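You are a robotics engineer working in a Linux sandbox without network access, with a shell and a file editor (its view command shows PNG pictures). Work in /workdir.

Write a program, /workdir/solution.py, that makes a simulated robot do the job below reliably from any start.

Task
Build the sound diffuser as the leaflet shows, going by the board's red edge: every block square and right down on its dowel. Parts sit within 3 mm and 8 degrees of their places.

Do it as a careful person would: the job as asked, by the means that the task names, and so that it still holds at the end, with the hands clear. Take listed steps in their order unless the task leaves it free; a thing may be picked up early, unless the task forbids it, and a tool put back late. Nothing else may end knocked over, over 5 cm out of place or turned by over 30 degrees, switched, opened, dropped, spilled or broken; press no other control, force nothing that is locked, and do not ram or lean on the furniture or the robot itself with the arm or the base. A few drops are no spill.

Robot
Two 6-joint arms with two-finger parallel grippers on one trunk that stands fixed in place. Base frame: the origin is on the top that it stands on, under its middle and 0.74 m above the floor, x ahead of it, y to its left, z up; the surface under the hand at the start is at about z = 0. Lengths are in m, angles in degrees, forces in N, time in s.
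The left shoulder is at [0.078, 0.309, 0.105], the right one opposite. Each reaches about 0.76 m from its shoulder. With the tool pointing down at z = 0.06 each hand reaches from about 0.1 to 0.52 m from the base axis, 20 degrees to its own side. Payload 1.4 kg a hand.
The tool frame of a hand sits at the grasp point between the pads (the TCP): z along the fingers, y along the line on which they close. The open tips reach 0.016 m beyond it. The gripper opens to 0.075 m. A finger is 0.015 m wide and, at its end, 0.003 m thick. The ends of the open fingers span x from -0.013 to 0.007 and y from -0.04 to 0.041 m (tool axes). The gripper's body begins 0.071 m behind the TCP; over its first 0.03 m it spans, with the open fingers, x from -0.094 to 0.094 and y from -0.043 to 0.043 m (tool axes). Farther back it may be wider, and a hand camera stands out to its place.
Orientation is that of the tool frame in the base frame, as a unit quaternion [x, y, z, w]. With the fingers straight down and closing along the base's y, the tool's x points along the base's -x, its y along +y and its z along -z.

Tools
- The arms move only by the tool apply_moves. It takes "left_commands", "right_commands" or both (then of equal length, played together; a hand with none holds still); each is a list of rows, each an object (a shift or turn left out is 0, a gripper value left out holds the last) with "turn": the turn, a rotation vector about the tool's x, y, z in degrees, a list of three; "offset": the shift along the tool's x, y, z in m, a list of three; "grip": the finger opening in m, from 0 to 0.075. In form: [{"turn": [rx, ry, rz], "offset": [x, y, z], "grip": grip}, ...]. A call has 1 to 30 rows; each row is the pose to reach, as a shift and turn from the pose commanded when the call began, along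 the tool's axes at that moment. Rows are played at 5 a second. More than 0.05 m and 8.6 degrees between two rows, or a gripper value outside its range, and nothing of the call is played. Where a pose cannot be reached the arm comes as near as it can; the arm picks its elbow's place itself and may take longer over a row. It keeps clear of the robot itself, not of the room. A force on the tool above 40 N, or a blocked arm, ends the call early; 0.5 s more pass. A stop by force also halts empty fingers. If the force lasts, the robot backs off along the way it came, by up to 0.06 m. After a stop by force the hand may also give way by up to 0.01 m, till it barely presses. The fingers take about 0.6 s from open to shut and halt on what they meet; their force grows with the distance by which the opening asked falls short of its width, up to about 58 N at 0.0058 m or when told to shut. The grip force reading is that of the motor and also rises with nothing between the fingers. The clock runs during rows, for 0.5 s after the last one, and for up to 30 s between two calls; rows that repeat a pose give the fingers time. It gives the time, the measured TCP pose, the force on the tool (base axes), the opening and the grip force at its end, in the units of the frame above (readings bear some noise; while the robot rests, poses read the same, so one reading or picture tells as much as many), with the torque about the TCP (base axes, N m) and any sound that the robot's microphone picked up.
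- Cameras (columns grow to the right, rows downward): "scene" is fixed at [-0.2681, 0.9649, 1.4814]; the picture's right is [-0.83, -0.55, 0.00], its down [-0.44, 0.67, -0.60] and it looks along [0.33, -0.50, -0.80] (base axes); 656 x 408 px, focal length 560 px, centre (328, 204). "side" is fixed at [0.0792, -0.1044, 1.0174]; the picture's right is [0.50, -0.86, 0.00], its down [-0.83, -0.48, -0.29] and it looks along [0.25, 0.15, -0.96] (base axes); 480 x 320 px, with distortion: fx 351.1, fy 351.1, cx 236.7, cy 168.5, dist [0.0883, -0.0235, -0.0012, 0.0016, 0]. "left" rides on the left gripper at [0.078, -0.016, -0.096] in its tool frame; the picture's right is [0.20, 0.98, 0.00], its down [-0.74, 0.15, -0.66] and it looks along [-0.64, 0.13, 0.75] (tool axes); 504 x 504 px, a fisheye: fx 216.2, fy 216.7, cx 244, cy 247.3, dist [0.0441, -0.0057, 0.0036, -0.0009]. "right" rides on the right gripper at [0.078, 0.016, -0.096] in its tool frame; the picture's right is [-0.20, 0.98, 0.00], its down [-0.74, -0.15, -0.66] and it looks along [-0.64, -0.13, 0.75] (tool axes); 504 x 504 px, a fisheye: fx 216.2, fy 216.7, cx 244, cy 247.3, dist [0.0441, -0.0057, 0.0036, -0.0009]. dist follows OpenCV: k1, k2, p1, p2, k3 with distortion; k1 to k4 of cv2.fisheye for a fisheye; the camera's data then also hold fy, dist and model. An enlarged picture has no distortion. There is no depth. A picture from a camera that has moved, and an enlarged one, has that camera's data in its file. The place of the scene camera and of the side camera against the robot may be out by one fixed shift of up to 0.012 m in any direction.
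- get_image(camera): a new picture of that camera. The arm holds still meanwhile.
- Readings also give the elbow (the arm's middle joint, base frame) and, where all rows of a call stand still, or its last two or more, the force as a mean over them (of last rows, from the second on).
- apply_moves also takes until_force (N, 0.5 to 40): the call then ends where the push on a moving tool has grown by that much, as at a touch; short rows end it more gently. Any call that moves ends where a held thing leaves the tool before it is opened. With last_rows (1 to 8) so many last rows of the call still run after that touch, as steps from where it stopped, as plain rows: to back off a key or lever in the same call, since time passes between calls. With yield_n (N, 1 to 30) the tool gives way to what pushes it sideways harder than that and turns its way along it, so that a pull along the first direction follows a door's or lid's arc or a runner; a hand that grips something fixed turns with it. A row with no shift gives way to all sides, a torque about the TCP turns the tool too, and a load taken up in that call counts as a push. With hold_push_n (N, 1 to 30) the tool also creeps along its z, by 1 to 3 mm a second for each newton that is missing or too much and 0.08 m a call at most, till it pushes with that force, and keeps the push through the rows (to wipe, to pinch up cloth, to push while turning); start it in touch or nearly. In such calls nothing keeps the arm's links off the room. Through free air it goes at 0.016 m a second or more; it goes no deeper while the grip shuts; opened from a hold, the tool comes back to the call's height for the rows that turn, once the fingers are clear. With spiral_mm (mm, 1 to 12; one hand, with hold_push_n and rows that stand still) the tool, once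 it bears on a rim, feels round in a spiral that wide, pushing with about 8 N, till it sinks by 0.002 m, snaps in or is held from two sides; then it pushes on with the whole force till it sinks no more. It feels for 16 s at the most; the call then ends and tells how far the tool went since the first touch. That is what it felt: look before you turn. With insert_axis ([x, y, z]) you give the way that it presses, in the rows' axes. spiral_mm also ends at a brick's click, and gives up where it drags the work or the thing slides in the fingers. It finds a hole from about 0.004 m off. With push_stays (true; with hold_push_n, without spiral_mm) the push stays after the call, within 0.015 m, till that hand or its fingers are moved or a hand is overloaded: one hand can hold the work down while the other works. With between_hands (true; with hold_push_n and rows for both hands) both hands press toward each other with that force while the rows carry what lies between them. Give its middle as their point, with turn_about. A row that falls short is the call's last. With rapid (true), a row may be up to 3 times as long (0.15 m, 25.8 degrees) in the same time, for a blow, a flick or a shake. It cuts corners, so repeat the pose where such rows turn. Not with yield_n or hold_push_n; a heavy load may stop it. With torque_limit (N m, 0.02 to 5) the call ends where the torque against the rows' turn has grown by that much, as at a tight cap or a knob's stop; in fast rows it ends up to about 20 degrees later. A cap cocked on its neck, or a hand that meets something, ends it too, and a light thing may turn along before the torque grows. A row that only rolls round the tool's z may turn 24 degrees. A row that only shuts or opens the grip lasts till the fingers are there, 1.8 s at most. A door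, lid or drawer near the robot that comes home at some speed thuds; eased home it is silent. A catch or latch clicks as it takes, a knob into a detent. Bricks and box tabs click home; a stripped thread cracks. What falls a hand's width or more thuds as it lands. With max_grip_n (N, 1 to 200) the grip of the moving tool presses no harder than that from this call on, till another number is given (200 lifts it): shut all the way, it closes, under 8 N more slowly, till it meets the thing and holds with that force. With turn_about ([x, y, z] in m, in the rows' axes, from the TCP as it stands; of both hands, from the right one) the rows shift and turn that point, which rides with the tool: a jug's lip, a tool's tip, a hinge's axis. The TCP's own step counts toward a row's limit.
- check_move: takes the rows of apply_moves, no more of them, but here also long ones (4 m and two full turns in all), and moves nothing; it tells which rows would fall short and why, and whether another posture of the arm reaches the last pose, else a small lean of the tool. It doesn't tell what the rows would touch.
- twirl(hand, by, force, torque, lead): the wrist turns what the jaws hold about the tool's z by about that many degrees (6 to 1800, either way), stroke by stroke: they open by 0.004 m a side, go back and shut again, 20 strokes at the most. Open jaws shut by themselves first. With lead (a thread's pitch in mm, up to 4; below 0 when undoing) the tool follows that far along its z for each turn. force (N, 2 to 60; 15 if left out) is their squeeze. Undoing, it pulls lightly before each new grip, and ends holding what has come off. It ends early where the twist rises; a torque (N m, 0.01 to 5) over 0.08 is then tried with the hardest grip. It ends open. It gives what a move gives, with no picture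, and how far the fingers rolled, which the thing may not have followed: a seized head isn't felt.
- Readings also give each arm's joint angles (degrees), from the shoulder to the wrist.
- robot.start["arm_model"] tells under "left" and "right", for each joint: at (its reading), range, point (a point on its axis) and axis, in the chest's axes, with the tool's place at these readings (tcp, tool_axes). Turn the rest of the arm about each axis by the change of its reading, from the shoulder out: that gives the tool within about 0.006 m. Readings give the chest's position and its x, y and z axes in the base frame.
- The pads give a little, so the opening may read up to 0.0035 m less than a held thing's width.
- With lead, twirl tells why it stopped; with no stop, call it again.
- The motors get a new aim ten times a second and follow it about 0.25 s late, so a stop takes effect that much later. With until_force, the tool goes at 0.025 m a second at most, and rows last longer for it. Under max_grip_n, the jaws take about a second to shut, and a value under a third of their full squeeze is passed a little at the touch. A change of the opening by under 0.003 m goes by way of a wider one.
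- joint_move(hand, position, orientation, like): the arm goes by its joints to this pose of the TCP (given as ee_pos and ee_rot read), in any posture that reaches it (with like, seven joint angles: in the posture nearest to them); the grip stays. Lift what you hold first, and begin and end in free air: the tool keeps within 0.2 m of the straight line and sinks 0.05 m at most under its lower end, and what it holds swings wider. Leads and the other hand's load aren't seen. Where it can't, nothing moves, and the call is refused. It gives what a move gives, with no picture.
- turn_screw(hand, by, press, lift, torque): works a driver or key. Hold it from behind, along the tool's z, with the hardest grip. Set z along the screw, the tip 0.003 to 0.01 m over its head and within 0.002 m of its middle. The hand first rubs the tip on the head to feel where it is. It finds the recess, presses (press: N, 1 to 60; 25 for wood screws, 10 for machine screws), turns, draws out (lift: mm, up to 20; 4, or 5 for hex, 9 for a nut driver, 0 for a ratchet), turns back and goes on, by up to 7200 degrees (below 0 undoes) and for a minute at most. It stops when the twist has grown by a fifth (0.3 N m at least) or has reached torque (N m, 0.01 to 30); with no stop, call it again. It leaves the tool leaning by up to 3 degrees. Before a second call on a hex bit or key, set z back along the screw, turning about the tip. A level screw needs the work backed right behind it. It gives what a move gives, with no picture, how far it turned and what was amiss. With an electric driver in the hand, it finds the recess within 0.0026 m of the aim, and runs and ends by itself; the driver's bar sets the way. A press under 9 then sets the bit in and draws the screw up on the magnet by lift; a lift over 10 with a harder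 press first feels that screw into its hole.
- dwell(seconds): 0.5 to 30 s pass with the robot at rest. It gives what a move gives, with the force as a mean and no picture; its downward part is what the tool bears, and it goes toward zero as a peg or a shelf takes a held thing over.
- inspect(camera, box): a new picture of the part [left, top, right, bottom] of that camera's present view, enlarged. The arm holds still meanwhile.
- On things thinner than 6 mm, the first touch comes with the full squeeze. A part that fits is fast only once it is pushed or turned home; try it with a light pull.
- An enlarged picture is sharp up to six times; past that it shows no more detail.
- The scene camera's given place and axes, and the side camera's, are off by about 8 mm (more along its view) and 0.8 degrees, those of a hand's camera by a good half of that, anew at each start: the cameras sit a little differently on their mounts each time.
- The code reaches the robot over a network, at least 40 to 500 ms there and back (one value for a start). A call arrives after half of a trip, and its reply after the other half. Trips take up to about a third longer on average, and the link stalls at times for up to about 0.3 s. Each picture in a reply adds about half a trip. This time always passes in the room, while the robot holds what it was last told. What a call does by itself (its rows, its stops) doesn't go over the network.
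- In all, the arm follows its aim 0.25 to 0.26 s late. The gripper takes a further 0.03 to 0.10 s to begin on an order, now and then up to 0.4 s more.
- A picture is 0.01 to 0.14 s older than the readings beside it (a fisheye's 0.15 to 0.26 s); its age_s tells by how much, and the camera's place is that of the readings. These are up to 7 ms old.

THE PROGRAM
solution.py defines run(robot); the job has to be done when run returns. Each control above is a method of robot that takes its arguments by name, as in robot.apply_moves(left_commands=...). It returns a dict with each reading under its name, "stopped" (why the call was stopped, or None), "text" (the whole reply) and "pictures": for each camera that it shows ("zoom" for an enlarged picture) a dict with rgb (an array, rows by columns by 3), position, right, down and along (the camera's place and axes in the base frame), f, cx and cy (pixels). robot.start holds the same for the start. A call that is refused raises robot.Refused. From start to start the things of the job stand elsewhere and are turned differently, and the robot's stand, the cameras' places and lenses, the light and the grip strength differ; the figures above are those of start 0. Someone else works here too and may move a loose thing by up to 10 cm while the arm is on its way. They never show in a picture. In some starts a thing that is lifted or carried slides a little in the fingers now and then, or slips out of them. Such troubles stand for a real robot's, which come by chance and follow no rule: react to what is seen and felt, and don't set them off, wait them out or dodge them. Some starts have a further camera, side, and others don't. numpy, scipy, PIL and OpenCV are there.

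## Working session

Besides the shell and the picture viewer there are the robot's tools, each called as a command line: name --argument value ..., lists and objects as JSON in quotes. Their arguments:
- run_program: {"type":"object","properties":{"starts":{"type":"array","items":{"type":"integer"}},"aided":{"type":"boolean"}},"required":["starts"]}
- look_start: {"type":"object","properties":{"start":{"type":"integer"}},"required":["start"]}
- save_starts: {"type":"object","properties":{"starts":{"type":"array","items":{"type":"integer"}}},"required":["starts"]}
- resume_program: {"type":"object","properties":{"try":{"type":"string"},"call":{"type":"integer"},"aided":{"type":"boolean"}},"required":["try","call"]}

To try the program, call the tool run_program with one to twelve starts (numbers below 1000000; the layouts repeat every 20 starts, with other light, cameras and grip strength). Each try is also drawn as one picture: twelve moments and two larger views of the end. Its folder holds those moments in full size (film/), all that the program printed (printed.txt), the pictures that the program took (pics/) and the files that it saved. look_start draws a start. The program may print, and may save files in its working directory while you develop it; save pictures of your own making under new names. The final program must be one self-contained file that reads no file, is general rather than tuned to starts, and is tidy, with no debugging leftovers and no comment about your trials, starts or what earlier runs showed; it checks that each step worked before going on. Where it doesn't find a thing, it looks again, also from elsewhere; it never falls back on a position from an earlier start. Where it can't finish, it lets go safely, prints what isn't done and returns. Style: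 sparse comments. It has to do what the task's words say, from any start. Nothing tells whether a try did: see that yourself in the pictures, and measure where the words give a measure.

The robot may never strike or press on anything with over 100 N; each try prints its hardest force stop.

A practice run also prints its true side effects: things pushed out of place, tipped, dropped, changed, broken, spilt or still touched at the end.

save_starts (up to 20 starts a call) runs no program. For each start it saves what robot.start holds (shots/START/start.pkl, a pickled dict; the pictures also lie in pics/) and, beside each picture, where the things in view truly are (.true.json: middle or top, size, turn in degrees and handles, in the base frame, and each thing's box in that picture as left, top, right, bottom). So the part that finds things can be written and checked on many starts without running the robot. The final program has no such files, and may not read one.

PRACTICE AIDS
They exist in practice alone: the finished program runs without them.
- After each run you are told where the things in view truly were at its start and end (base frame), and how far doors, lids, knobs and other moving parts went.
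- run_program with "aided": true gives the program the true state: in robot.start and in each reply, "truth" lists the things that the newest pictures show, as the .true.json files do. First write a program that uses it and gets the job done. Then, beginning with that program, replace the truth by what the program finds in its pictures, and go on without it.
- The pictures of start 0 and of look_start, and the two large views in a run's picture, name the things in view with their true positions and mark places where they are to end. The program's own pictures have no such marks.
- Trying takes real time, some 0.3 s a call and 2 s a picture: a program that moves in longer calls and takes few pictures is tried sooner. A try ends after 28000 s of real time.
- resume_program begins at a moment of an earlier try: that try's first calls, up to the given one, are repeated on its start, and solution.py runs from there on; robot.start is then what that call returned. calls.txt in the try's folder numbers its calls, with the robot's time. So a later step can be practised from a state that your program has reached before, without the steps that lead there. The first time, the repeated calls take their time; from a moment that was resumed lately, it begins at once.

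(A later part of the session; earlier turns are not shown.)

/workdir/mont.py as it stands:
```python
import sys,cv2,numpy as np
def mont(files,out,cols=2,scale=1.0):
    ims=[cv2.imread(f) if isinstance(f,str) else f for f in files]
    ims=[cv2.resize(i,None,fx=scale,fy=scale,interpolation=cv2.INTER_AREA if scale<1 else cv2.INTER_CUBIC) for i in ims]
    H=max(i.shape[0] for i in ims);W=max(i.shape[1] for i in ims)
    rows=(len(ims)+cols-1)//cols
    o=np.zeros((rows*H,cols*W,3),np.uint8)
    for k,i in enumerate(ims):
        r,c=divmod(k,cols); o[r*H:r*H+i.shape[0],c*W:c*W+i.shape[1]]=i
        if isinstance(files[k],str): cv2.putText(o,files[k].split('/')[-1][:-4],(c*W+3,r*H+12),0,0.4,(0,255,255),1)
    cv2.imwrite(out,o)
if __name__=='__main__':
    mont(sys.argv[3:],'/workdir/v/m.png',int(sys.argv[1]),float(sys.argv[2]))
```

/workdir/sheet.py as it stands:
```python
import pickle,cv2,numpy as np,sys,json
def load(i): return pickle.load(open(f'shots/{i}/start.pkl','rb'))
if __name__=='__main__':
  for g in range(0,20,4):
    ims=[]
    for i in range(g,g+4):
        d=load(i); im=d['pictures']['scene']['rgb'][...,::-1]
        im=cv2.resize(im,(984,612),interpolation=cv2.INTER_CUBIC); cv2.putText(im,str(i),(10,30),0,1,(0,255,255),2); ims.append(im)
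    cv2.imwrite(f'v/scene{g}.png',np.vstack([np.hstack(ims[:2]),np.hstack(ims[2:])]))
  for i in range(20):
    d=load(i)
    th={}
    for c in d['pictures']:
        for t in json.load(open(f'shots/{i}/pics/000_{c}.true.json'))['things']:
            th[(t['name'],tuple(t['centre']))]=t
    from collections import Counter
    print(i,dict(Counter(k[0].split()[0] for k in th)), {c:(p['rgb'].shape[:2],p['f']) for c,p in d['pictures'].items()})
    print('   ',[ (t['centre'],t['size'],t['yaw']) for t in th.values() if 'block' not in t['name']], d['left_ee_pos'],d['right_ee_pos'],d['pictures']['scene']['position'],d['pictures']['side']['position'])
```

View /workdir/v/m.png

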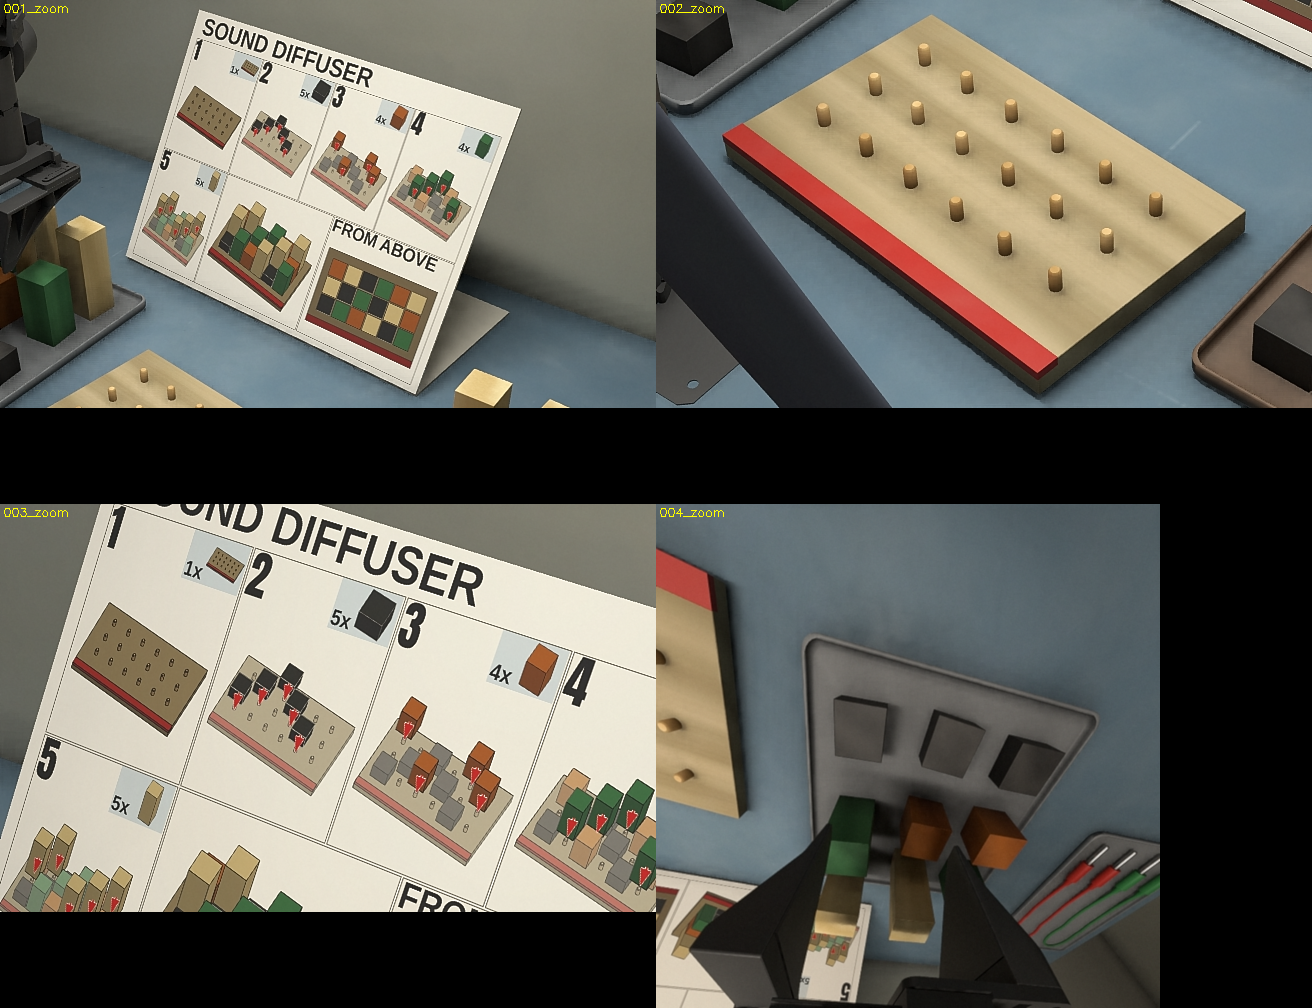

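```bash
cd /workdir; python3 -c "
from sheet import *
np.set_printoptions(precision=4,suppress=True,linewidth=200)
for i in [0,1,3,8,15]:
  d=load(i)
  for h in ('left','right'):
    m=d['arm_model'][h]; P=np.array(m['point']);A=np.array(m['axis']);q=np.array(m['at']);R=np.array(m['tool_axes']).T
    # wrist centre
    M=np.c_[A[5],-A[6]]; s=np.linalg.lstsq(M,P[6]-P[5],rcond=None)[0]; W=P[5]+s[0]*A[5]
    u=P[3]-P[1]; f=P[4]-P[3]; l=W-P[4]
    rad=P[1]-P[0]; rad[2]=0; r0=np.linalg.norm(rad); rad=np.cross(A[1],[0,0,1])
    ang=lambda v:np.degrees(np.arctan2(v@rad,v[2]))
    print(i,h,'r0 %.4f L'%r0,np.linalg.norm([u,f,l],axis=1),'ang',np.array([ang(u)-q[1],ang(f)-q[1]-q[3],(ang(l)-q[1]-q[3]-q[4])%360]),'tcp',R.T@(np.array(m['tcp'])-W),'lat',l@A[1],(W-P[0])@A[1])
    p=d['pictures'][h]; print('     cam',R.T@(p['position']-np.array(d[h+'_ee_pos'])),R.T@p['right'],R.T@p['along'],p['cx'],p['cy'],p['dist'], np.array(d[h+'_ee_pos'])-m['tcp'])
"

```

```text
0 left r0 0.0200 L [0.264  0.2522 0.074 ] ang [  0.0003 -13.7704   0.0306] tcp [0.044  0.     0.1663] lat 4.46000000000122e-05 1.2580000000035582e-05
     cam [ 0.0784 -0.016  -0.0966] [0.2031 0.9792 0.0004] [-0.6431  0.1331  0.7541] 244.0 247.3 [ 0.0441 -0.0057  0.0036 -0.0009] [-0.0001  0.      0.1051]
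0 right r0 0.0200 L [0.2641 0.2522 0.074 ] ang [  0.0044 -13.7619   0.0706] tcp [0.044  0.     0.1663] lat -6.318000000002422e-05 -3.020000000003402e-05
     cam [ 0.0781  0.0159 -0.0957] [-0.2024  0.9793  0.0005] [-0.6432 -0.1334  0.7541] 244.0 247.3 [ 0.0441 -0.0057  0.0036 -0.0009] [0.     0.0001 0.1051]
1 left r0 0.0200 L [0.264  0.2523 0.0739] ang [ -0.0121 -13.7619   0.0466] tcp [ 0.0439 -0.0001  0.1664] lat 8.829000000002798e-05 5.1720000000038584e-05
     cam [ 0.0782 -0.0165 -0.0968] [ 0.2033  0.9791 -0.0011] [-0.6432  0.1343  0.7539] 244.0 247.3 [ 0.0441 -0.0057  0.0036 -0.0009] [ 0.0001 -0.0001  0.105 ]
1 right r0 0.0200 L [0.264  0.2522 0.074 ] ang [ -0.0054 -13.7593 359.9424] tcp [0.0441 0.0001 0.1663] lat -4.292000000000773e-05 -1.847999999999542e-05
     cam [ 0.0783  0.0163 -0.0962] [-0.2027  0.9792 -0.0009] [-0.6431 -0.1325  0.7542] 244.0 247.3 [ 0.0441 -0.0057  0.0036 -0.0009] [0.0001 0.0001 0.1049]
3 left r0 0.0199 L [0.264  0.2522 0.074 ] ang [  0.0155 -13.7716 359.9821] tcp [ 0.044  -0.      0.1663] lat 5.964404917104669e-06 -6.0155950829002124e-06
     cam [ 0.078  -0.0161 -0.0969] [0.2035 0.9791 0.0002] [-0.6425  0.1334  0.7546] 244.0 247.3 [ 0.0441 -0.0057  0.0036 -0.0009] [-0.0002  0.      0.105 ]
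3 right r0 0.0200 L [0.2641 0.2523 0.074 ] ang [ -0.012  -13.7514   0.0434] tcp [ 0.0439 -0.      0.1663] lat 4.399999999997428e-05 1.1199999999975552e-05
     cam [ 0.0785  0.0159 -0.0959] [-0.2022  0.9792  0.0004] [-0.6426 -0.1329  0.7545] 244.0 247.3 [ 0.0441 -0.0057  0.0036 -0.0009] [0.0001 0.0001 0.1051]
8 left r0 0.0200 L [0.2641 0.2522 0.074 ] ang [ -0.0048 -13.7603 359.9567] tcp [ 0.044  -0.0001  0.1663] lat 7.200000000001182e-05 1.331000000003241e-05
     cam [ 0.0777 -0.0157 -0.096 ] [0.2026 0.9793 0.0003] [-0.6427  0.1328  0.7546] 244.0 247.3 [ 0.0441 -0.0057  0.0036 -0.0009] [-0.0001  0.      0.1049]
8 right r0 0.0200 L [0.264  0.2523 0.074 ] ang [ -0.0036 -13.7591   0.0398] tcp [ 0.044  -0.      0.1663] lat -5.96000000000021e-05 1.2799999999988168e-05
     cam [ 0.0779  0.0161 -0.0956] [-0.2033  0.9792  0.0004] [-0.6426 -0.1337  0.7543] 244.0 247.3 [ 0.0441 -0.0057  0.0036 -0.0009] [-0.0001 -0.0001  0.1051]
15 left r0 0.0200 L [0.264  0.2522 0.074 ] ang [  0.011  -13.783  359.9368] tcp [ 0.0441 -0.      0.1663] lat 1.5561044718279812e-05 -3.8598955281687133e-05
     cam [ 0.0785 -0.016  -0.0965] [ 0.2031  0.9792 -0.0008] [-0.6429  0.1339  0.7542] 244.0 247.3 [ 0.0441 -0.0057  0.0036 -0.0009] [0.0001 0.0001 0.105 ]
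15 right r0 0.0200 L [0.2641 0.2523 0.0739] ang [ -0.0074 -13.745    0.0083] tcp [ 0.0441 -0.      0.1663] lat -4.360000000022657e-06 -1.808000000002143e-05
     cam [ 0.0782  0.0158 -0.096 ] [-0.2032  0.9792 -0.0007] [-0.643  -0.1329  0.7543] 244.0 247.3 [ 0.0441 -0.0057  0.0036 -0.0009] [0.0001 0.0001 0.1049]
```

```bash
mkdir -p /workdir/dev; cd /workdir; cat > dev/kin.py <<'E'
import numpy as np, cv2
from scipy.spatial.transform import Rotation as Rot
BASE={'left':np.array([0.06,0.3,0.105]),'right':np.array([0.06,-0.3,0.105])}
R0,L1,L2,L3,BEND=0.02,0.264,0.25224,0.074,np.radians(13.761)
TCP=np.array([0.044,0,0.1663])
LO=np.radians([-140,-88,2,-88,-88,-118]);HI=np.radians([140,118,175,88,88,118])
def rx(a): c,s=np.cos(a),np.sin(a); return np.array([[1,0,0],[0,c,-s],[0,s,c]])
def ry(a): c,s=np.cos(a),np.sin(a); return np.array([[c,0,s],[0,1,0],[-s,0,c]])
def rz(a): c,s=np.cos(a),np.sin(a); return np.array([[c,-s,0],[s,c,0],[0,0,1]])
def pose(R=None,p=(0,0,0)):
    T=np.eye(4); T[:3,3]=p
    if R is not None: T[:3,:3]=R
    return T
def inv(T): return pose(T[:3,:3].T,-T[:3,:3].T@T[:3,3])
def tf(T,P): return np.asarray(P)@T[:3,:3].T+T[:3,3]
def expm(v): return pose(cv2.Rodrigues(np.asarray(v[3:],float))[0],v[:3])
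def logm(T): return np.r_[T[:3,3],Rot.from_matrix(T[:3,:3]).as_rotvec()]
def fk(h,q):
    a=q[1]+q[2]-BEND;p=q[1]+q[2]+q[3]
    r=R0+L1*np.sin(q[1])+L2*np.sin(a)+L3*np.sin(p); z=L1*np.cos(q[1])+L2*np.cos(a)+L3*np.cos(p)
    R=rz(q[0])@ry(p)@rx(q[4])@rz(q[5])
    return pose(R,BASE[h]+[r*np.cos(q[0]),r*np.sin(q[0]),z]+R@TCP)
def ik(h,T):
    R=T[:3,:3];W=T[:3,3]-R@TCP-BASE[h]
    q0=np.arctan2(W[1],W[0]);M=rz(-q0)@R
    p=np.arctan2(M[0,2],M[2,2])%(2*np.pi);b=np.arcsin(np.clip(-M[1,2],-1,1));c=np.arctan2(M[1,0],M[1,1])
    r=np.hypot(W[0],W[1])-R0-L3*np.sin(p);z=W[2]-L3*np.cos(p)
    k=(r*r+z*z-L1*L1-L2*L2)/(2*L1*L2)
    if abs(k)>1: return None
    e=np.arccos(k);q1=np.arctan2(r,z)-np.arctan2(L2*np.sin(e),L1+L2*k)
    return np.array([q0,q1,e+BEND,p-q1-e-BEND,b,c])
def margin(q): return -1 if q is None else min((q-LO).min(),(HI-q).min())
def tool(p,head,tilt): return pose(rz(np.radians(head))@ry(np.pi-np.radians(tilt)),p)
def read_pose(r,h): return pose(Rot.from_quat(r[h+'_ee_rot']).as_matrix(),r[h+'_ee_pos'])
def read_q(r,h):
    j=np.array(r[h+'_joint angles']); s=-1 if h=='left' else 1
    return np.radians([s*j[0],j[1],j[3],j[4],s*(j[5]-90),s*j[6]])
def pic_pose(p):
    U,_,V=np.linalg.svd(np.c_[p['right'],p['down'],p['along']]); return pose(U@V,p['position'])
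def mount(h):
    s=1 if h=='left' else -1
    r=np.array([s*0.2029,0.9792,0]);a=np.array([-0.6429,s*0.1332,0.7543]);U,_,V=np.linalg.svd(np.c_[r,np.cross(a,r),a])
    return pose(U@V,[0.0782,-s*0.016,-0.096])
def project(p,X):
    X=np.asarray(X,float);m=p.get('model');fy=p.get('fy',p['f'])
    if m=='fisheye':
        r=np.hypot(X[...,0],X[...,1])+1e-12;t=np.arctan2(r,X[...,2]);k=p['dist'];t2=np.minimum(t*t,2.5)
        s=t*(1+t2*(k[0]+t2*(k[1]+t2*(k[2]+t2*k[3]))))/r;x=X[...,0]*s;y=X[...,1]*s
    else:
        z=np.maximum(X[...,2],1e-4);x=X[...,0]/z;y=X[...,1]/z
        if m:
            k=p['dist'];r2=np.minimum(x*x+y*y,2);g=1+r2*(k[0]+r2*(k[1]+r2*k[4]))
            x,y=x*g+2*k[2]*x*y+k[3]*(r2+2*x*x),y*g+k[2]*(r2+2*y*y)+2*k[3]*x*y
    return np.stack([x*p['f']+p['cx'],y*fy+p['cy']],-1)
def rays(p,uv):
    uv=np.asarray(uv,float);x=(uv[...,0]-p['cx'])/p['f'];y=(uv[...,1]-p['cy'])/p.get('fy',p['f']);m=p.get('model')
    if m=='fisheye':
        r=np.hypot(x,y)+1e-12;t=r.copy();k=p['dist']
        for _ in range(8): t2=t*t;t=r/(1+t2*(k[0]+t2*(k[1]+t2*(k[2]+t2*k[3]))))
        return np.stack([x/r*np.sin(t),y/r*np.sin(t),np.cos(t)],-1)
    if m:
        k=p['dist'];a,b=x,y
        for _ in range(8):
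            r2=x*x+y*y;g=1+r2*(k[0]+r2*(k[1]+r2*k[4]))
            x,y=(a-2*k[2]*x*y-k[3]*(r2+2*x*x))/g,(b-k[2]*(r2+2*y*y)-2*k[3]*x*y)/g
    d=np.stack([x,y,np.ones_like(x)],-1);return d/np.linalg.norm(d,axis=-1,keepdims=True)
E
cat > dev/rec.py <<'E'
import pickle,time
from kin import *
class Rec:
    def __init__(s,robot): s._r=robot;s.start=robot.start;s.Refused=robot.Refused;s._f=open('log.pkl','wb');pickle.dump(('start',{},robot.start),s._f)
    def note(s,k,v): pickle.dump(('note',k,v),s._f);s._f.flush()
    def __getattr__(s,n):
        def f(**k):
            r=getattr(s._r,n)(**k);pickle.dump((n,k,r),s._f);s._f.flush();return r
        return f
def loadlog(d):
    o=[];f=open(d+'/log.pkl','rb')
    while 1:
        try:o.append(pickle.load(f))
        except EOFError:return o
class SArm:
    def __init__(s,robot,h): s.r=robot;s.h=h;s.cmd=read_pose(robot.start,h);s.last=robot.start
    def rows(s,Ts,grip=None,**k):
        rows=[]
        for T in Ts:
            v=logm(inv(s.cmd)@T);d={'offset':v[:3].tolist(),'turn':np.degrees(v[3:]).tolist()}
            if grip is not None:d['grip']=grip
            rows.append(d)
        s.last=s.r.apply_moves(**{s.h+'_commands':rows},**k);s.cmd=Ts[-1].copy();s.r.note('cmd',(s.h,s.cmd))
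        if s.last['stopped']: print('STOP',s.last['stopped'])
        return s.last
    def goj(s,T,step=0.03):
        a,b=ik(s.h,s.cmd),ik(s.h,T);assert margin(b)>0
        for n in range(1,31):
            Ts=[fk(s.h,a+(b-a)*i/n) for i in range(n+1)]
            d=np.array([logm(inv(A)@B) for A,B in zip(Ts,Ts[1:])])
            if np.linalg.norm(d[:,:3],axis=1).max()<step and np.linalg.norm(d[:,3:],axis=1).max()<0.12:break
        return s.rows(Ts[1:])
    def gol(s,T,step=0.02,**k):
        v=logm(inv(s.cmd)@T);n=int(max(np.linalg.norm(v[:3])/step,np.linalg.norm(v[3:])/0.12))+1
        return s.rows([s.cmd@expm(v*(i+1)/n) for i in range(n)],**k)
E
cd dev; python3 -c "
from kin import *
import pickle
np.set_printoptions(precision=4,suppress=True,linewidth=200)
d=pickle.load(open('../shots/0/start.pkl','rb'))
for h in BASE:
    print(np.degrees(read_q(d,h)),np.degrees(ik(h,read_pose(d,h))),logm(inv(fk(h,read_q(d,h)))@read_pose(d,h)), logm(inv(fk(h,read_q(d,h))@mount(h))@pic_pose(d['pictures'][h])))
for head in (0,30,45,70,90):
  for tilt in (0,10,20,30,40):
    s='head %d tilt %d: '%(head,tilt)
    for z in (0.03,0.08,0.13,0.16,0.205,0.235):
        rs=[r for r in np.arange(0.05,0.8,0.01) if margin(ik('left',tool([0.06+r,0.3,z],head,tilt)))>np.radians(3)]
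        s+=' z%.3f %s'%(z,'%.2f-%.2f'%(rs[0],rs[-1]) if rs else '    -    ')
    print(s)
"

```

```text
[27.8  7.3 95.4 77.2 -0.2 27.6] [27.8249  7.2237 95.4255 77.2442 -0.2029 27.5959] [ 0.0004 -0.     -0.0003 -0.0001 -0.0001 -0.0005] [ 0.0001  0.0002 -0.001   0.0004 -0.0001 -0.0003]
[ 0.2 24.9 72.7 82.1 -0.2  0.5] [ 0.2186 24.9716 72.6328 82.1651 -0.2278  0.4483] [-0.      0.0002  0.0001 -0.0005  0.0012 -0.0012] [ 0.0001 -0.0002  0.0003  0.0003 -0.0001 -0.0021]
head 0 tilt 0:  z0.030 0.05-0.45 z0.080 0.05-0.42 z0.130 0.10-0.36 z0.160 0.17-0.28 z0.205     -     z0.235     -    
head 0 tilt 10:  z0.030 0.05-0.50 z0.080 0.05-0.48 z0.130 0.08-0.44 z0.160 0.11-0.40 z0.205 0.24-0.27 z0.235     -    
head 0 tilt 20:  z0.030 0.05-0.54 z0.080 0.05-0.52 z0.130 0.07-0.50 z0.160 0.09-0.48 z0.205 0.14-0.42 z0.235 0.20-0.36
head 0 tilt 30:  z0.030 0.06-0.59 z0.080 0.05-0.57 z0.130 0.06-0.55 z0.160 0.07-0.53 z0.205 0.10-0.49 z0.235 0.13-0.46
head 0 tilt 40:  z0.030 0.11-0.63 z0.080 0.08-0.62 z0.130 0.08-0.59 z0.160 0.08-0.58 z0.205 0.08-0.55 z0.235 0.10-0.52
head 30 tilt 0:  z0.030 0.05-0.46 z0.080 0.05-0.42 z0.130 0.10-0.36 z0.160 0.17-0.29 z0.205     -     z0.235     -    
head 30 tilt 10:  z0.030 0.05-0.50 z0.080 0.05-0.48 z0.130 0.08-0.43 z0.160 0.12-0.39 z0.205     -     z0.235     -    
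head 30 tilt 20:  z0.030 0.05-0.54 z0.080 0.05-0.52 z0.130 0.08-0.49 z0.160 0.10-0.46 z0.205 0.16-0.40 z0.235 0.25-0.31
head 30 tilt 30:  z0.030 0.06-0.58 z0.080 0.07-0.56 z0.130 0.09-0.53 z0.160 0.10-0.51 z0.205 0.14-0.48 z0.235 0.17-0.44
head 30 tilt 40:  z0.030 0.08-0.62 z0.080 0.10-0.60 z0.130 0.11-0.58 z0.160 0.12-0.56 z0.205 0.14-0.53 z0.235 0.15-0.50
head 45 tilt 0:  z0.030 0.05-0.46 z0.080 0.05-0.43 z0.130 0.10-0.37 z0.160 0.18-0.29 z0.205     -     z0.235     -    
head 45 tilt 10:  z0.030 0.05-0.50 z0.080 0.05-0.47 z0.130 0.09-0.43 z0.160 0.13-0.39 z0.205     -     z0.235     -    
head 45 tilt 20:  z0.030 0.05-0.53 z0.080 0.06-0.51 z0.130 0.09-0.48 z0.160 0.12-0.45 z0.205 0.19-0.37 z0.235     -    
head 45 tilt 30:  z0.030 0.06-0.56 z0.080 0.08-0.54 z0.130 0.11-0.52 z0.160 0.13-0.50 z0.205 0.17-0.45 z0.235 0.22-0.40
head 45 tilt 40:  z0.030 0.08-0.59 z0.080 0.10-0.58 z0.130 0.13-0.55 z0.160 0.14-0.53 z0.205 0.17-0.50 z0.235 0.20-0.47
head 70 tilt 0:  z0.030 0.05-0.48 z0.080 0.05-0.44 z0.130 0.12-0.38 z0.160 0.19-0.31 z0.205     -     z0.235     -    
head 70 tilt 10:  z0.030 0.05-0.50 z0.080 0.06-0.47 z0.130 0.11-0.41 z0.160 0.17-0.36 z0.205     -     z0.235     -    
head 70 tilt 20:  z0.030 0.05-0.51 z0.080 0.08-0.49 z0.130 0.12-0.44 z0.160 0.17-0.39 z0.205     -     z0.235     -    
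head 70 tilt 30:  z0.030 0.07-0.53 z0.080 0.10-0.50 z0.130 0.14-0.46 z0.160 0.18-0.42 z0.205     -     z0.235     -    
head 70 tilt 40:  z0.030 0.11-0.54 z0.080 0.12-0.52 z0.130 0.17-0.48 z0.160 0.21-0.45 z0.205     -     z0.235     -    
head 90 tilt 0:  z0.030 0.05-0.49 z0.080 0.06-0.46 z0.130 0.13-0.40 z0.160 0.21-0.32 z0.205     -     z0.235     -    
head 90 tilt 10:  z0.030 0.05-0.49 z0.080 0.07-0.46 z0.130 0.14-0.39 z0.160 0.22-0.31 z0.205     -     z0.235     -    
head 90 tilt 20:  z0.030 0.06-0.49 z0.080 0.09-0.45 z0.130 0.16-0.38 z0.160     -     z0.205     -     z0.235     -    
head 90 tilt 30:  z0.030 0.12-0.48 z0.080 0.12-0.44 z0.130 0.21-0.36 z0.160     -     z0.205     -     z0.235     -    
head 90 tilt 40:  z0.030 0.21-0.47 z0.080 0.21-0.42 z0.130     -     z0.160     -     z0.205     -     z0.235     -    
```

```bash
cd /workdir; cat > solution.py <<'E'
import sys; sys.path.insert(0,'/workdir/dev')
from rec import *
def run(robot):
    robot=Rec(robot); B=np.array(robot.start['truth'][0]['centre'])
    L=SArm(robot,'left');R=SArm(robot,'right')
    for a in (L,R):
        p=a.cmd[:3,3]; a.gol(tool([p[0],p[1],0.165],0,12)); a.goj(tool([p[0],p[1],0.22],np.degrees(np.arctan2(p[1]-BASE[a.h][1],p[0]-0.06)),28))
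    rng=np.random.default_rng(1)
    for a,N in ((L,26),(R,12)):
        home=a.cmd.copy();n=0
        while n<N:
            p=B+[rng.uniform(-.07,.08),rng.uniform(-.25,.17),0];p[2]=rng.uniform(.16,.25)
            az=np.degrees(np.arctan2(*(p-BASE[a.h])[1::-1]))
            T=tool(p,az+rng.uniform(-55,55),rng.uniform(5,38))
            if margin(ik(a.h,T))<0.04: continue
            X=tf(inv(T@mount(a.h)),B)
            if X[2]/np.linalg.norm(X)<0.72 or X[1]>0.03: continue
            a.goj(T);a.rows([T]);robot.get_image(camera=a.h);n+=1
            if n%4==0: robot.inspect(camera=a.h,box=[100,20,400,320])
        if a is L:
            T0=tool(B+[0.07,-0.03,0.11],-20,25);a.goj(T0)
            for ax in range(3):
                for d in (1,2,3,4,6,8,10,9,8,7,6,4,2,0):
                    T=T0.copy();T[ax,3]+=d*1e-3;a.rows([T,T])
                    if d%2==0: robot.get_image(camera='left')
            a.goj(tool(B+[0.07,0,0.2],-20,25))
        a.goj(home)
E
```

```text
(no output)
```

run_program --starts '[13]' --aided true

```text
start 13: the program ran to its end; ended at 189 s after 203 calls; force stops 0; side effects: none; picture: runs/003_start13/film.png
truly, at the start (base frame, m): diffuser board middle [0.243, 0.178, 0.018], turned -98.0 degrees; short diffuser block middle [0.237, 0.567, 0.019], turned -90.0 degrees; short diffuser block middle [0.242, -0.05, 0.019], turned -93.0 degrees; short diffuser block middle [0.234, 0.495, 0.019], turned -94.0 degrees; short diffuser block middle [0.242, -0.125, 0.019], turned -94.0 degrees; short diffuser block middle [0.238, 0.422, 0.019], turned -87.0 degrees; medium diffuser block middle [0.239, -0.198, 0.032], turned -92.0 degrees; medium diffuser block middle [0.307, 0.567, 0.032], turned -90.0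 degrees; medium diffuser block middle [0.318, -0.052, 0.032], turned -95.0 degrees; medium diffuser block middle [0.31, 0.494, 0.032], turned -92.0 degrees; long diffuser block middle [0.316, -0.127, 0.044], turned -96.0 degrees; long diffuser block middle [0.323, 0.425, 0.044], turned -86.0 degrees; long diffuser block middle [0.32, -0.189, 0.044], turned 120.0 degrees; long diffuser block middle [0.381, 0.567, 0.044], turned -93.0 degrees; tall diffuser block middle [0.389, -0.056, 0.057], turned -89.0 degrees; tall diffuser block middle [0.381, 0.496, 0.057], turned -88.0 degrees
truly, at the end (base frame, m): diffuser board middle [0.243, 0.178, 0.018], turned -98.0 degrees; short diffuser block middle [0.237, 0.567, 0.019], turned -90.0 degrees; short diffuser block middle [0.242, -0.05, 0.019], turned -93.0 degrees; short diffuser block middle [0.234, 0.495, 0.019], turned -94.0 degrees; short diffuser block middle [0.242, -0.125, 0.019], turned -94.0 degrees; short diffuser block middle [0.238, 0.422, 0.019], turned -87.0 degrees; medium diffuser block middle [0.239, -0.198, 0.032], turned -92.0 degrees; medium diffuser block middle [0.307, 0.567, 0.032], turned -90.0 degrees; medium diffuser block middle [0.318, -0.052, 0.032], turned -95.0 degrees; medium diffuser block middle [0.31, 0.494, 0.032], turned -92.0 degrees; long diffuser block middle [0.316, -0.127, 0.044], turned -96.0 degrees; long diffuser block middle [0.323, 0.425, 0.044], turned -86.0 degrees; long diffuser block middle [0.32, -0.189, 0.044], turned 120.0 degrees; long diffuser block middle [0.381, 0.567, 0.044], turned -93.0 degrees; tall diffuser block middle [0.389, -0.056, 0.057], turned -89.0 degrees; tall diffuser block middle [0.381, 0.496, 0.057], turned -88.0 degrees
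```

```bash
cd /workdir/dev; cat > a1.py <<'E'
from rec import *
np.set_printoptions(precision=2,suppress=True,linewidth=200,floatmode='fixed',sign=' ')
log=loadlog('../runs/003_start13')
prev=None;n=0
for i,(k,a,r) in enumerate(log):
    if k=='note' and r[0]=='left':
        h,T=r;rr=log[i-1][2];qc=ik(h,T);q=read_q(rr,h)
        n+=1
        if n<16 or n>54: print(n,np.degrees(qc-prev) if prev is not None else '',np.degrees(q-qc),1e3*(np.array(rr[h+'_ee_pos'])-T[:3,3]),rr[h+'_force'])
        prev=qc
E
python3 a1.py; cd ..; python3 mont.py 4 0.75 $(ls runs/003_start13/pics/*.png | sed -n 5,12p)
```

```text
1  [-0.11  0.14 -0.08  0.23 -0.13 -0.22] [-0.20 -0.70  0.10] [-1.9, -1.8, -2.2]
2 [  1.04 -11.93   0.03  -6.21  -6.83 -34.32] [ 0.05 -0.03  0.09  0.14  0.30  0.40] [-0.30 -0.90 -0.50] [1.9, 1.8, 2.8]
3 [-68.87  11.16  -4.90   8.90  -7.84 -30.91] [ 0.02 -0.20 -0.11 -0.16  0.14  0.11] [ 0.47 -0.42  1.12] [-2.3, 2.3, -3.1]
4 [ 0.00  0.00 -0.00  0.00  0.00  0.00] [ 0.02 -0.20 -0.11 -0.16  0.14  0.11] [ 0.37 -0.52  1.12] [-1.8, 0.7, -1.9]
5 [ 21.45 -31.97  24.64   5.14  11.52  44.36] [-0.13  0.17 -0.25 -0.11 -0.18 -0.16] [ 1.09  0.20  0.99] [0.0, 0.8, -0.8]
6 [-0.00  0.00 -0.00  0.00 -0.00 -0.00] [-0.03  0.17 -0.25 -0.11 -0.18 -0.16] [ 0.99  0.20  0.89] [0.1, 0.1, 1.7]
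7 [-28.57  22.70 -14.05  -1.48 -14.11 -66.18] [-0.06 -0.33  0.21  0.07  0.13  0.22] [-1.87  0.56  0.33] [-1.3, 2.4, -4.1]
8 [-0.00  0.00  0.00 -0.00  0.00  0.00] [-0.06 -0.33  0.11  0.17  0.03  0.12] [-1.57  0.36  0.43] [-0.5, 0.9, -0.8]
9 [-19.42   1.23  -4.80  -7.58   3.92  34.48] [-0.15 -0.26 -0.10  0.55 -0.09 -0.56] [-1.80  1.58  1.22] [-1.4, 2.5, -3.4]
10 [ 0.00 -0.00  0.00  0.00  0.00 -0.00] [-0.15 -0.26 -0.10  0.55 -0.09 -0.36] [-1.70  1.58  1.12] [-1.0, 1.1, -0.9]
11 [55.13 -7.81 -1.12  8.84 11.88 33.35] [-0.27 -0.55  0.82 -0.69 -0.16 -0.42] [-0.68 -0.87 -1.58] [1.0, -2.0, 2.0]
12 [ 0.00  0.00  0.00  0.00 -0.00  0.00] [-0.17 -0.55  0.82 -0.69 -0.16 -0.32] [-0.38 -0.57 -1.58] [-0.4, -0.3, -1.2]
13 [-31.66  27.34 -14.19   1.73  -9.00 -55.97] [-0.11 -0.39  0.81 -0.52  0.14  0.15] [-1.43  0.43 -1.24] [-3.9, 2.7, -4.1]
14 [ 0.00  0.00  0.00 -0.00  0.00  0.00] [-0.11 -0.39  0.81 -0.42  0.14  0.05] [-1.43  0.23 -1.44] [-2.5, 1.1, -1.3]
15 [  8.37 -13.88  12.55  -5.97  -3.08  10.95] [ 0.12  0.19 -0.34  0.25  0.12  0.10] [-0.05  0.33  0.51] [3.6, 0.0, 3.1]
55 [  6.20  18.50   6.26 -25.28  -8.05 -17.63] [-0.55  0.28 -0.42  0.24 -0.26 -0.17] [-0.60 -2.40  0.90] [-1.2, 0.7, 2.3]
56 [ 0.11  0.18 -0.16 -0.04  0.05  0.10] [-0.47  0.39 -0.46  0.27 -0.20 -0.27] [-0.20 -1.80  0.10] [-1.6, 0.7, -1.0]
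57 [ 0.11  0.18 -0.16 -0.04  0.05  0.10] [-0.58  0.21 -0.31  0.31 -0.25 -0.38] [-1.10 -1.80  0.10] [-1.1, 0.1, 0.2]
58 [ 0.11  0.18 -0.16 -0.04  0.05  0.10] [-0.19 -0.07  0.05  0.05 -0.10 -0.28] [-0.80 -0.60 -0.20] [-0.2, -2.0, 0.4]
59 [ 0.11  0.18 -0.16 -0.04  0.05  0.10] [-0.21 -0.16  0.21 -0.02 -0.14 -0.28] [-1.00 -0.10 -0.20] [-1.3, 0.2, 0.0]
60 [ 0.22  0.37 -0.32 -0.07  0.09  0.20] [ 0.07 -0.12  0.03 -0.05 -0.04 -0.09] [-0.20  0.30  0.70] [-2.7, 1.1, -0.4]
61 [ 0.22  0.37 -0.32 -0.07  0.09  0.20] [ 0.05 -0.29  0.25 -0.08 -0.03 -0.19] [-0.40  0.50  0.00] [-1.2, 1.5, -1.1]
62 [ 0.22  0.37 -0.32 -0.06  0.09  0.20] [-0.17 -0.16  0.47 -0.32 -0.12 -0.29] [-0.90 -0.20 -1.40] [-1.8, 0.9, -0.3]
63 [-0.11 -0.18  0.16  0.03 -0.05 -0.10] [-0.06 -0.08  0.31 -0.35 -0.07 -0.19] [-0.10 -0.20 -0.80] [0.9, -0.3, -0.3]
64 [-0.11 -0.18  0.16  0.03 -0.05 -0.10] [ 0.05 -0.19  0.15 -0.28 -0.03 -0.09] [ 0.40  0.00  0.30] [0.9, -1.1, 1.0]
65 [-0.11 -0.18  0.16  0.03 -0.05 -0.10] [-0.04 -0.21  0.19 -0.32  0.02  0.01] [ 0.30 -0.30  0.60] [1.7, 0.1, 0.8]
66 [-0.11 -0.18  0.16  0.03 -0.05 -0.10] [ 0.07 -0.02  0.03 -0.35  0.06  0.11] [ 1.30 -0.30  0.60] [1.8, -0.8, 1.2]
67 [-0.22 -0.37  0.32  0.07 -0.09 -0.20] [ 0.09 -0.06  0.21 -0.32  0.16  0.22] [ 0.70  0.10 -0.20] [1.5, -0.2, 1.0]
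68 [-0.23 -0.37  0.31  0.07 -0.09 -0.21] [ 0.02 -0.09 -0.01 -0.19  0.15  0.12] [ 0.60 -0.80  0.80] [2.8, -0.7, 0.4]
69 [-0.23 -0.37  0.31  0.07 -0.09 -0.21] [ 0.05 -0.12 -0.02 -0.16  0.24  0.23] [ 0.40 -0.80  0.70] [1.9, 0.1, 1.3]
70 [ 0.18 -0.12  0.10  0.00  0.08  0.17] [-0.03 -0.20  0.08 -0.16  0.17  0.06] [-0.20 -0.80  0.60] [1.6, -1.3, 0.0]
71 [ 0.18 -0.12  0.10  0.00  0.08  0.17] [-0.02 -0.08 -0.02 -0.17  0.09 -0.10] [ 0.40 -1.00  0.60] [-0.3, -0.1, -0.2]
72 [ 0.18 -0.12  0.10  0.00  0.08  0.17] [-0.00  0.04 -0.13 -0.17  0.02 -0.07] [ 1.00 -0.90  0.50] [0.4, -0.9, 0.6]
73 [ 0.19 -0.12  0.10  0.00  0.08  0.17] [-0.09  0.06 -0.13 -0.17  0.04 -0.24] [ 0.80 -1.20  0.30] [1.8, -2.4, 2.1]
74 [ 0.37 -0.24  0.20  0.01  0.15  0.34] [-0.16  0.19 -0.13 -0.18 -0.12 -0.28] [ 0.90 -0.90 -0.10] [1.6, -1.6, 1.4]
75 [ 0.38 -0.23  0.20  0.01  0.16  0.34] [-0.13  0.13 -0.03 -0.18 -0.07 -0.22] [ 1.00 -0.90  0.00] [1.7, -1.1, 1.3]
76 [ 0.38 -0.23  0.20  0.01  0.16  0.35] [-0.21 -0.04  0.08 -0.19 -0.13 -0.37] [ 0.20 -1.00  0.40] [1.7, -1.0, 1.5]
77 [-0.19  0.12 -0.10 -0.00 -0.08 -0.17] [-0.12 -0.16  0.17 -0.19 -0.15 -0.20] [-0.10 -0.50  0.40] [1.1, 0.1, -0.3]
78 [-0.19  0.12 -0.10 -0.00 -0.08 -0.17] [-0.13 -0.27  0.27 -0.18 -0.07 -0.02] [-0.50 -0.50  0.10] [-0.1, 0.7, -0.2]
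79 [-0.19  0.12 -0.10 -0.00 -0.08 -0.17] [-0.15 -0.29  0.17 -0.18  0.01  0.05] [-0.60 -0.70  0.50] [-1.2, 1.0, -1.1]
80 [-0.19  0.12 -0.10 -0.00 -0.08 -0.17] [-0.16 -0.21  0.27 -0.28  0.08  0.02] [-0.90 -0.60 -0.20] [-0.1, 1.3, -0.2]
81 [-0.37  0.24 -0.20 -0.01 -0.15 -0.34] [ 0.11 -0.24  0.37 -0.27  0.24  0.26] [-0.70  0.50 -0.50] [-2.0, 1.4, -0.5]
82 [-0.37  0.24 -0.20 -0.00 -0.15 -0.34] [-0.02 -0.28  0.28 -0.17  0.29  0.10] [-0.80 -0.80  0.10] [-0.3, 0.2, 0.3]
83 [-0.37  0.24 -0.21 -0.00 -0.15 -0.33] [ 0.05 -0.32  0.18 -0.06  0.34  0.23] [-0.60 -0.10  0.80] [0.2, -0.3, 0.4]
84 [ 0.00 -0.00 -0.23  0.23  0.00  0.00] [ 0.15 -0.22  0.11 -0.19  0.34  0.33] [ 0.10  0.10  0.60] [-1.0, 0.4, -0.9]
85 [ 0.00 -0.00 -0.23  0.23  0.00  0.00] [ 0.05 -0.22  0.14 -0.22  0.34  0.23] [ 0.00 -0.50  0.70] [-1.1, 0.8, -1.1]
86 [ 0.00  0.00 -0.23  0.23  0.00  0.00] [ 0.05 -0.22  0.16 -0.24  0.34  0.23] [-0.30 -0.40  0.30] [-0.2, 0.2, -1.4]
87 [ 0.00  0.00 -0.23  0.23  0.00  0.00] [ 0.15 -0.12  0.19 -0.37  0.34  0.23] [ 0.50 -0.30  0.20] [-1.0, 0.8, -2.3]
88 [ 0.00  0.01 -0.46  0.45  0.00  0.00] [ 0.15 -0.13  0.25 -0.32  0.34  0.23] [ 0.20  0.00  0.10] [-0.8, 0.7, -1.4]
89 [ 0.00  0.01 -0.46  0.45  0.00  0.00] [ 0.05 -0.14  0.21 -0.38  0.34  0.23] [ 0.20 -0.40  0.00] [-1.4, 1.0, -1.9]
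90 [ 0.00  0.01 -0.47  0.45  0.00  0.00] [ 0.15 -0.15  0.28 -0.53  0.34  0.23] [ 0.60 -0.50 -0.70] [-1.3, 0.6, -0.5]
91 [ 0.00 -0.01  0.23 -0.23  0.00  0.00] [ 0.25 -0.14  0.25 -0.30  0.34  0.23] [ 0.70  0.20 -0.30] [-0.1, -0.3, 0.5]
92 [ 0.00 -0.01  0.23 -0.23  0.00  0.00] [ 0.15 -0.14  0.11 -0.18  0.34  0.23] [ 0.10 -0.30  0.00] [-0.5, -0.1, 0.9]
93 [ 0.00 -0.01  0.23 -0.23  0.00  0.00] [ 0.15 -0.23  0.48 -0.25  0.34  0.23] [-1.20  0.60 -1.50] [1.6, -0.5, 0.6]
94 [ 0.00 -0.00  0.23 -0.23  0.00  0.00] [ 0.15 -0.23  0.25 -0.02  0.34  0.23] [-1.20  0.60 -0.50] [1.3, -1.4, 1.1]
95 [ 0.00 -0.01  0.46 -0.45  0.00  0.00] [ 0.25 -0.22  0.39 -0.07  0.34  0.23] [-0.70  0.90 -0.70] [1.9, -1.5, 0.9]
96 [ 0.00 -0.00  0.46 -0.45  0.00  0.00] [ 0.05 -0.22  0.14  0.08  0.24  0.13] [-1.10  0.10  0.30] [1.5, 0.1, 0.8]
97 [ 0.00  0.00  0.45 -0.45  0.00  0.00] [ 0.05 -0.22  0.28 -0.06  0.24  0.13] [-1.20  0.20 -0.40] [0.2, 0.8, 0.0]
98 [  5.81   0.16 -20.96  20.44   2.43   5.29] [-0.06 -0.38  0.55 -0.51 -0.08 -0.16] [-0.30  0.10 -0.70] [-3.0, 0.7, -4.0]
99 [62.39 -5.65  4.85 -2.34  2.72  5.84] [ 0.05  0.37 -0.41  0.24 -0.10 -0.00] [ 0.30  0.90  0.50] [2.1, 1.5, 1.9]
```

View /workdir/v/m.png

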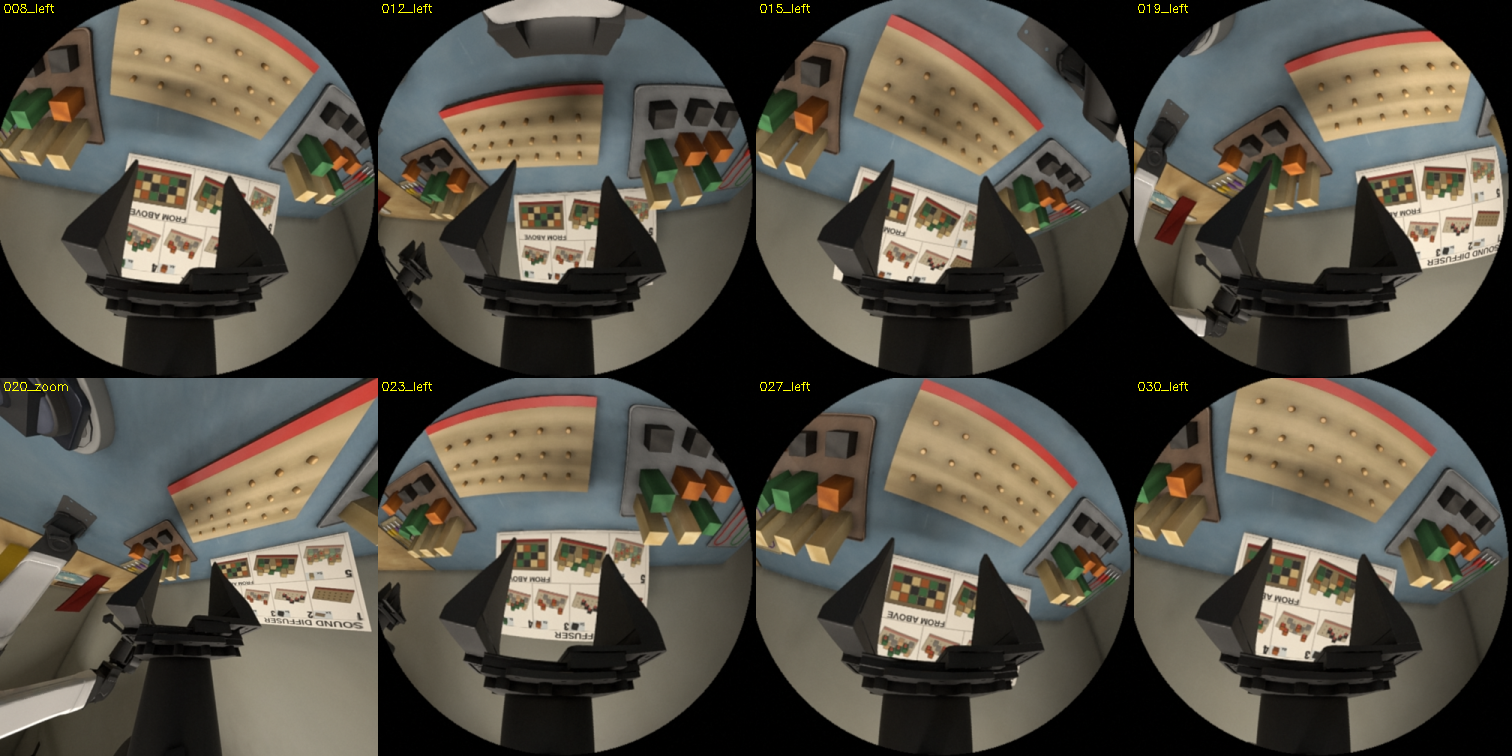

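```bash
cd /workdir; python3 -c "
from sheet import *
from mont import mont
ims=[]
for i in range(20):
    d=load(i); im=d['pictures']['left']['rgb'][20:400,:,::-1].copy(); cv2.putText(im,str(i),(5,25),0,0.8,(0,255,255),2); ims.append(im)
mont(ims,'v/m.png',5,0.72)
"
```

```text
(no output)
```

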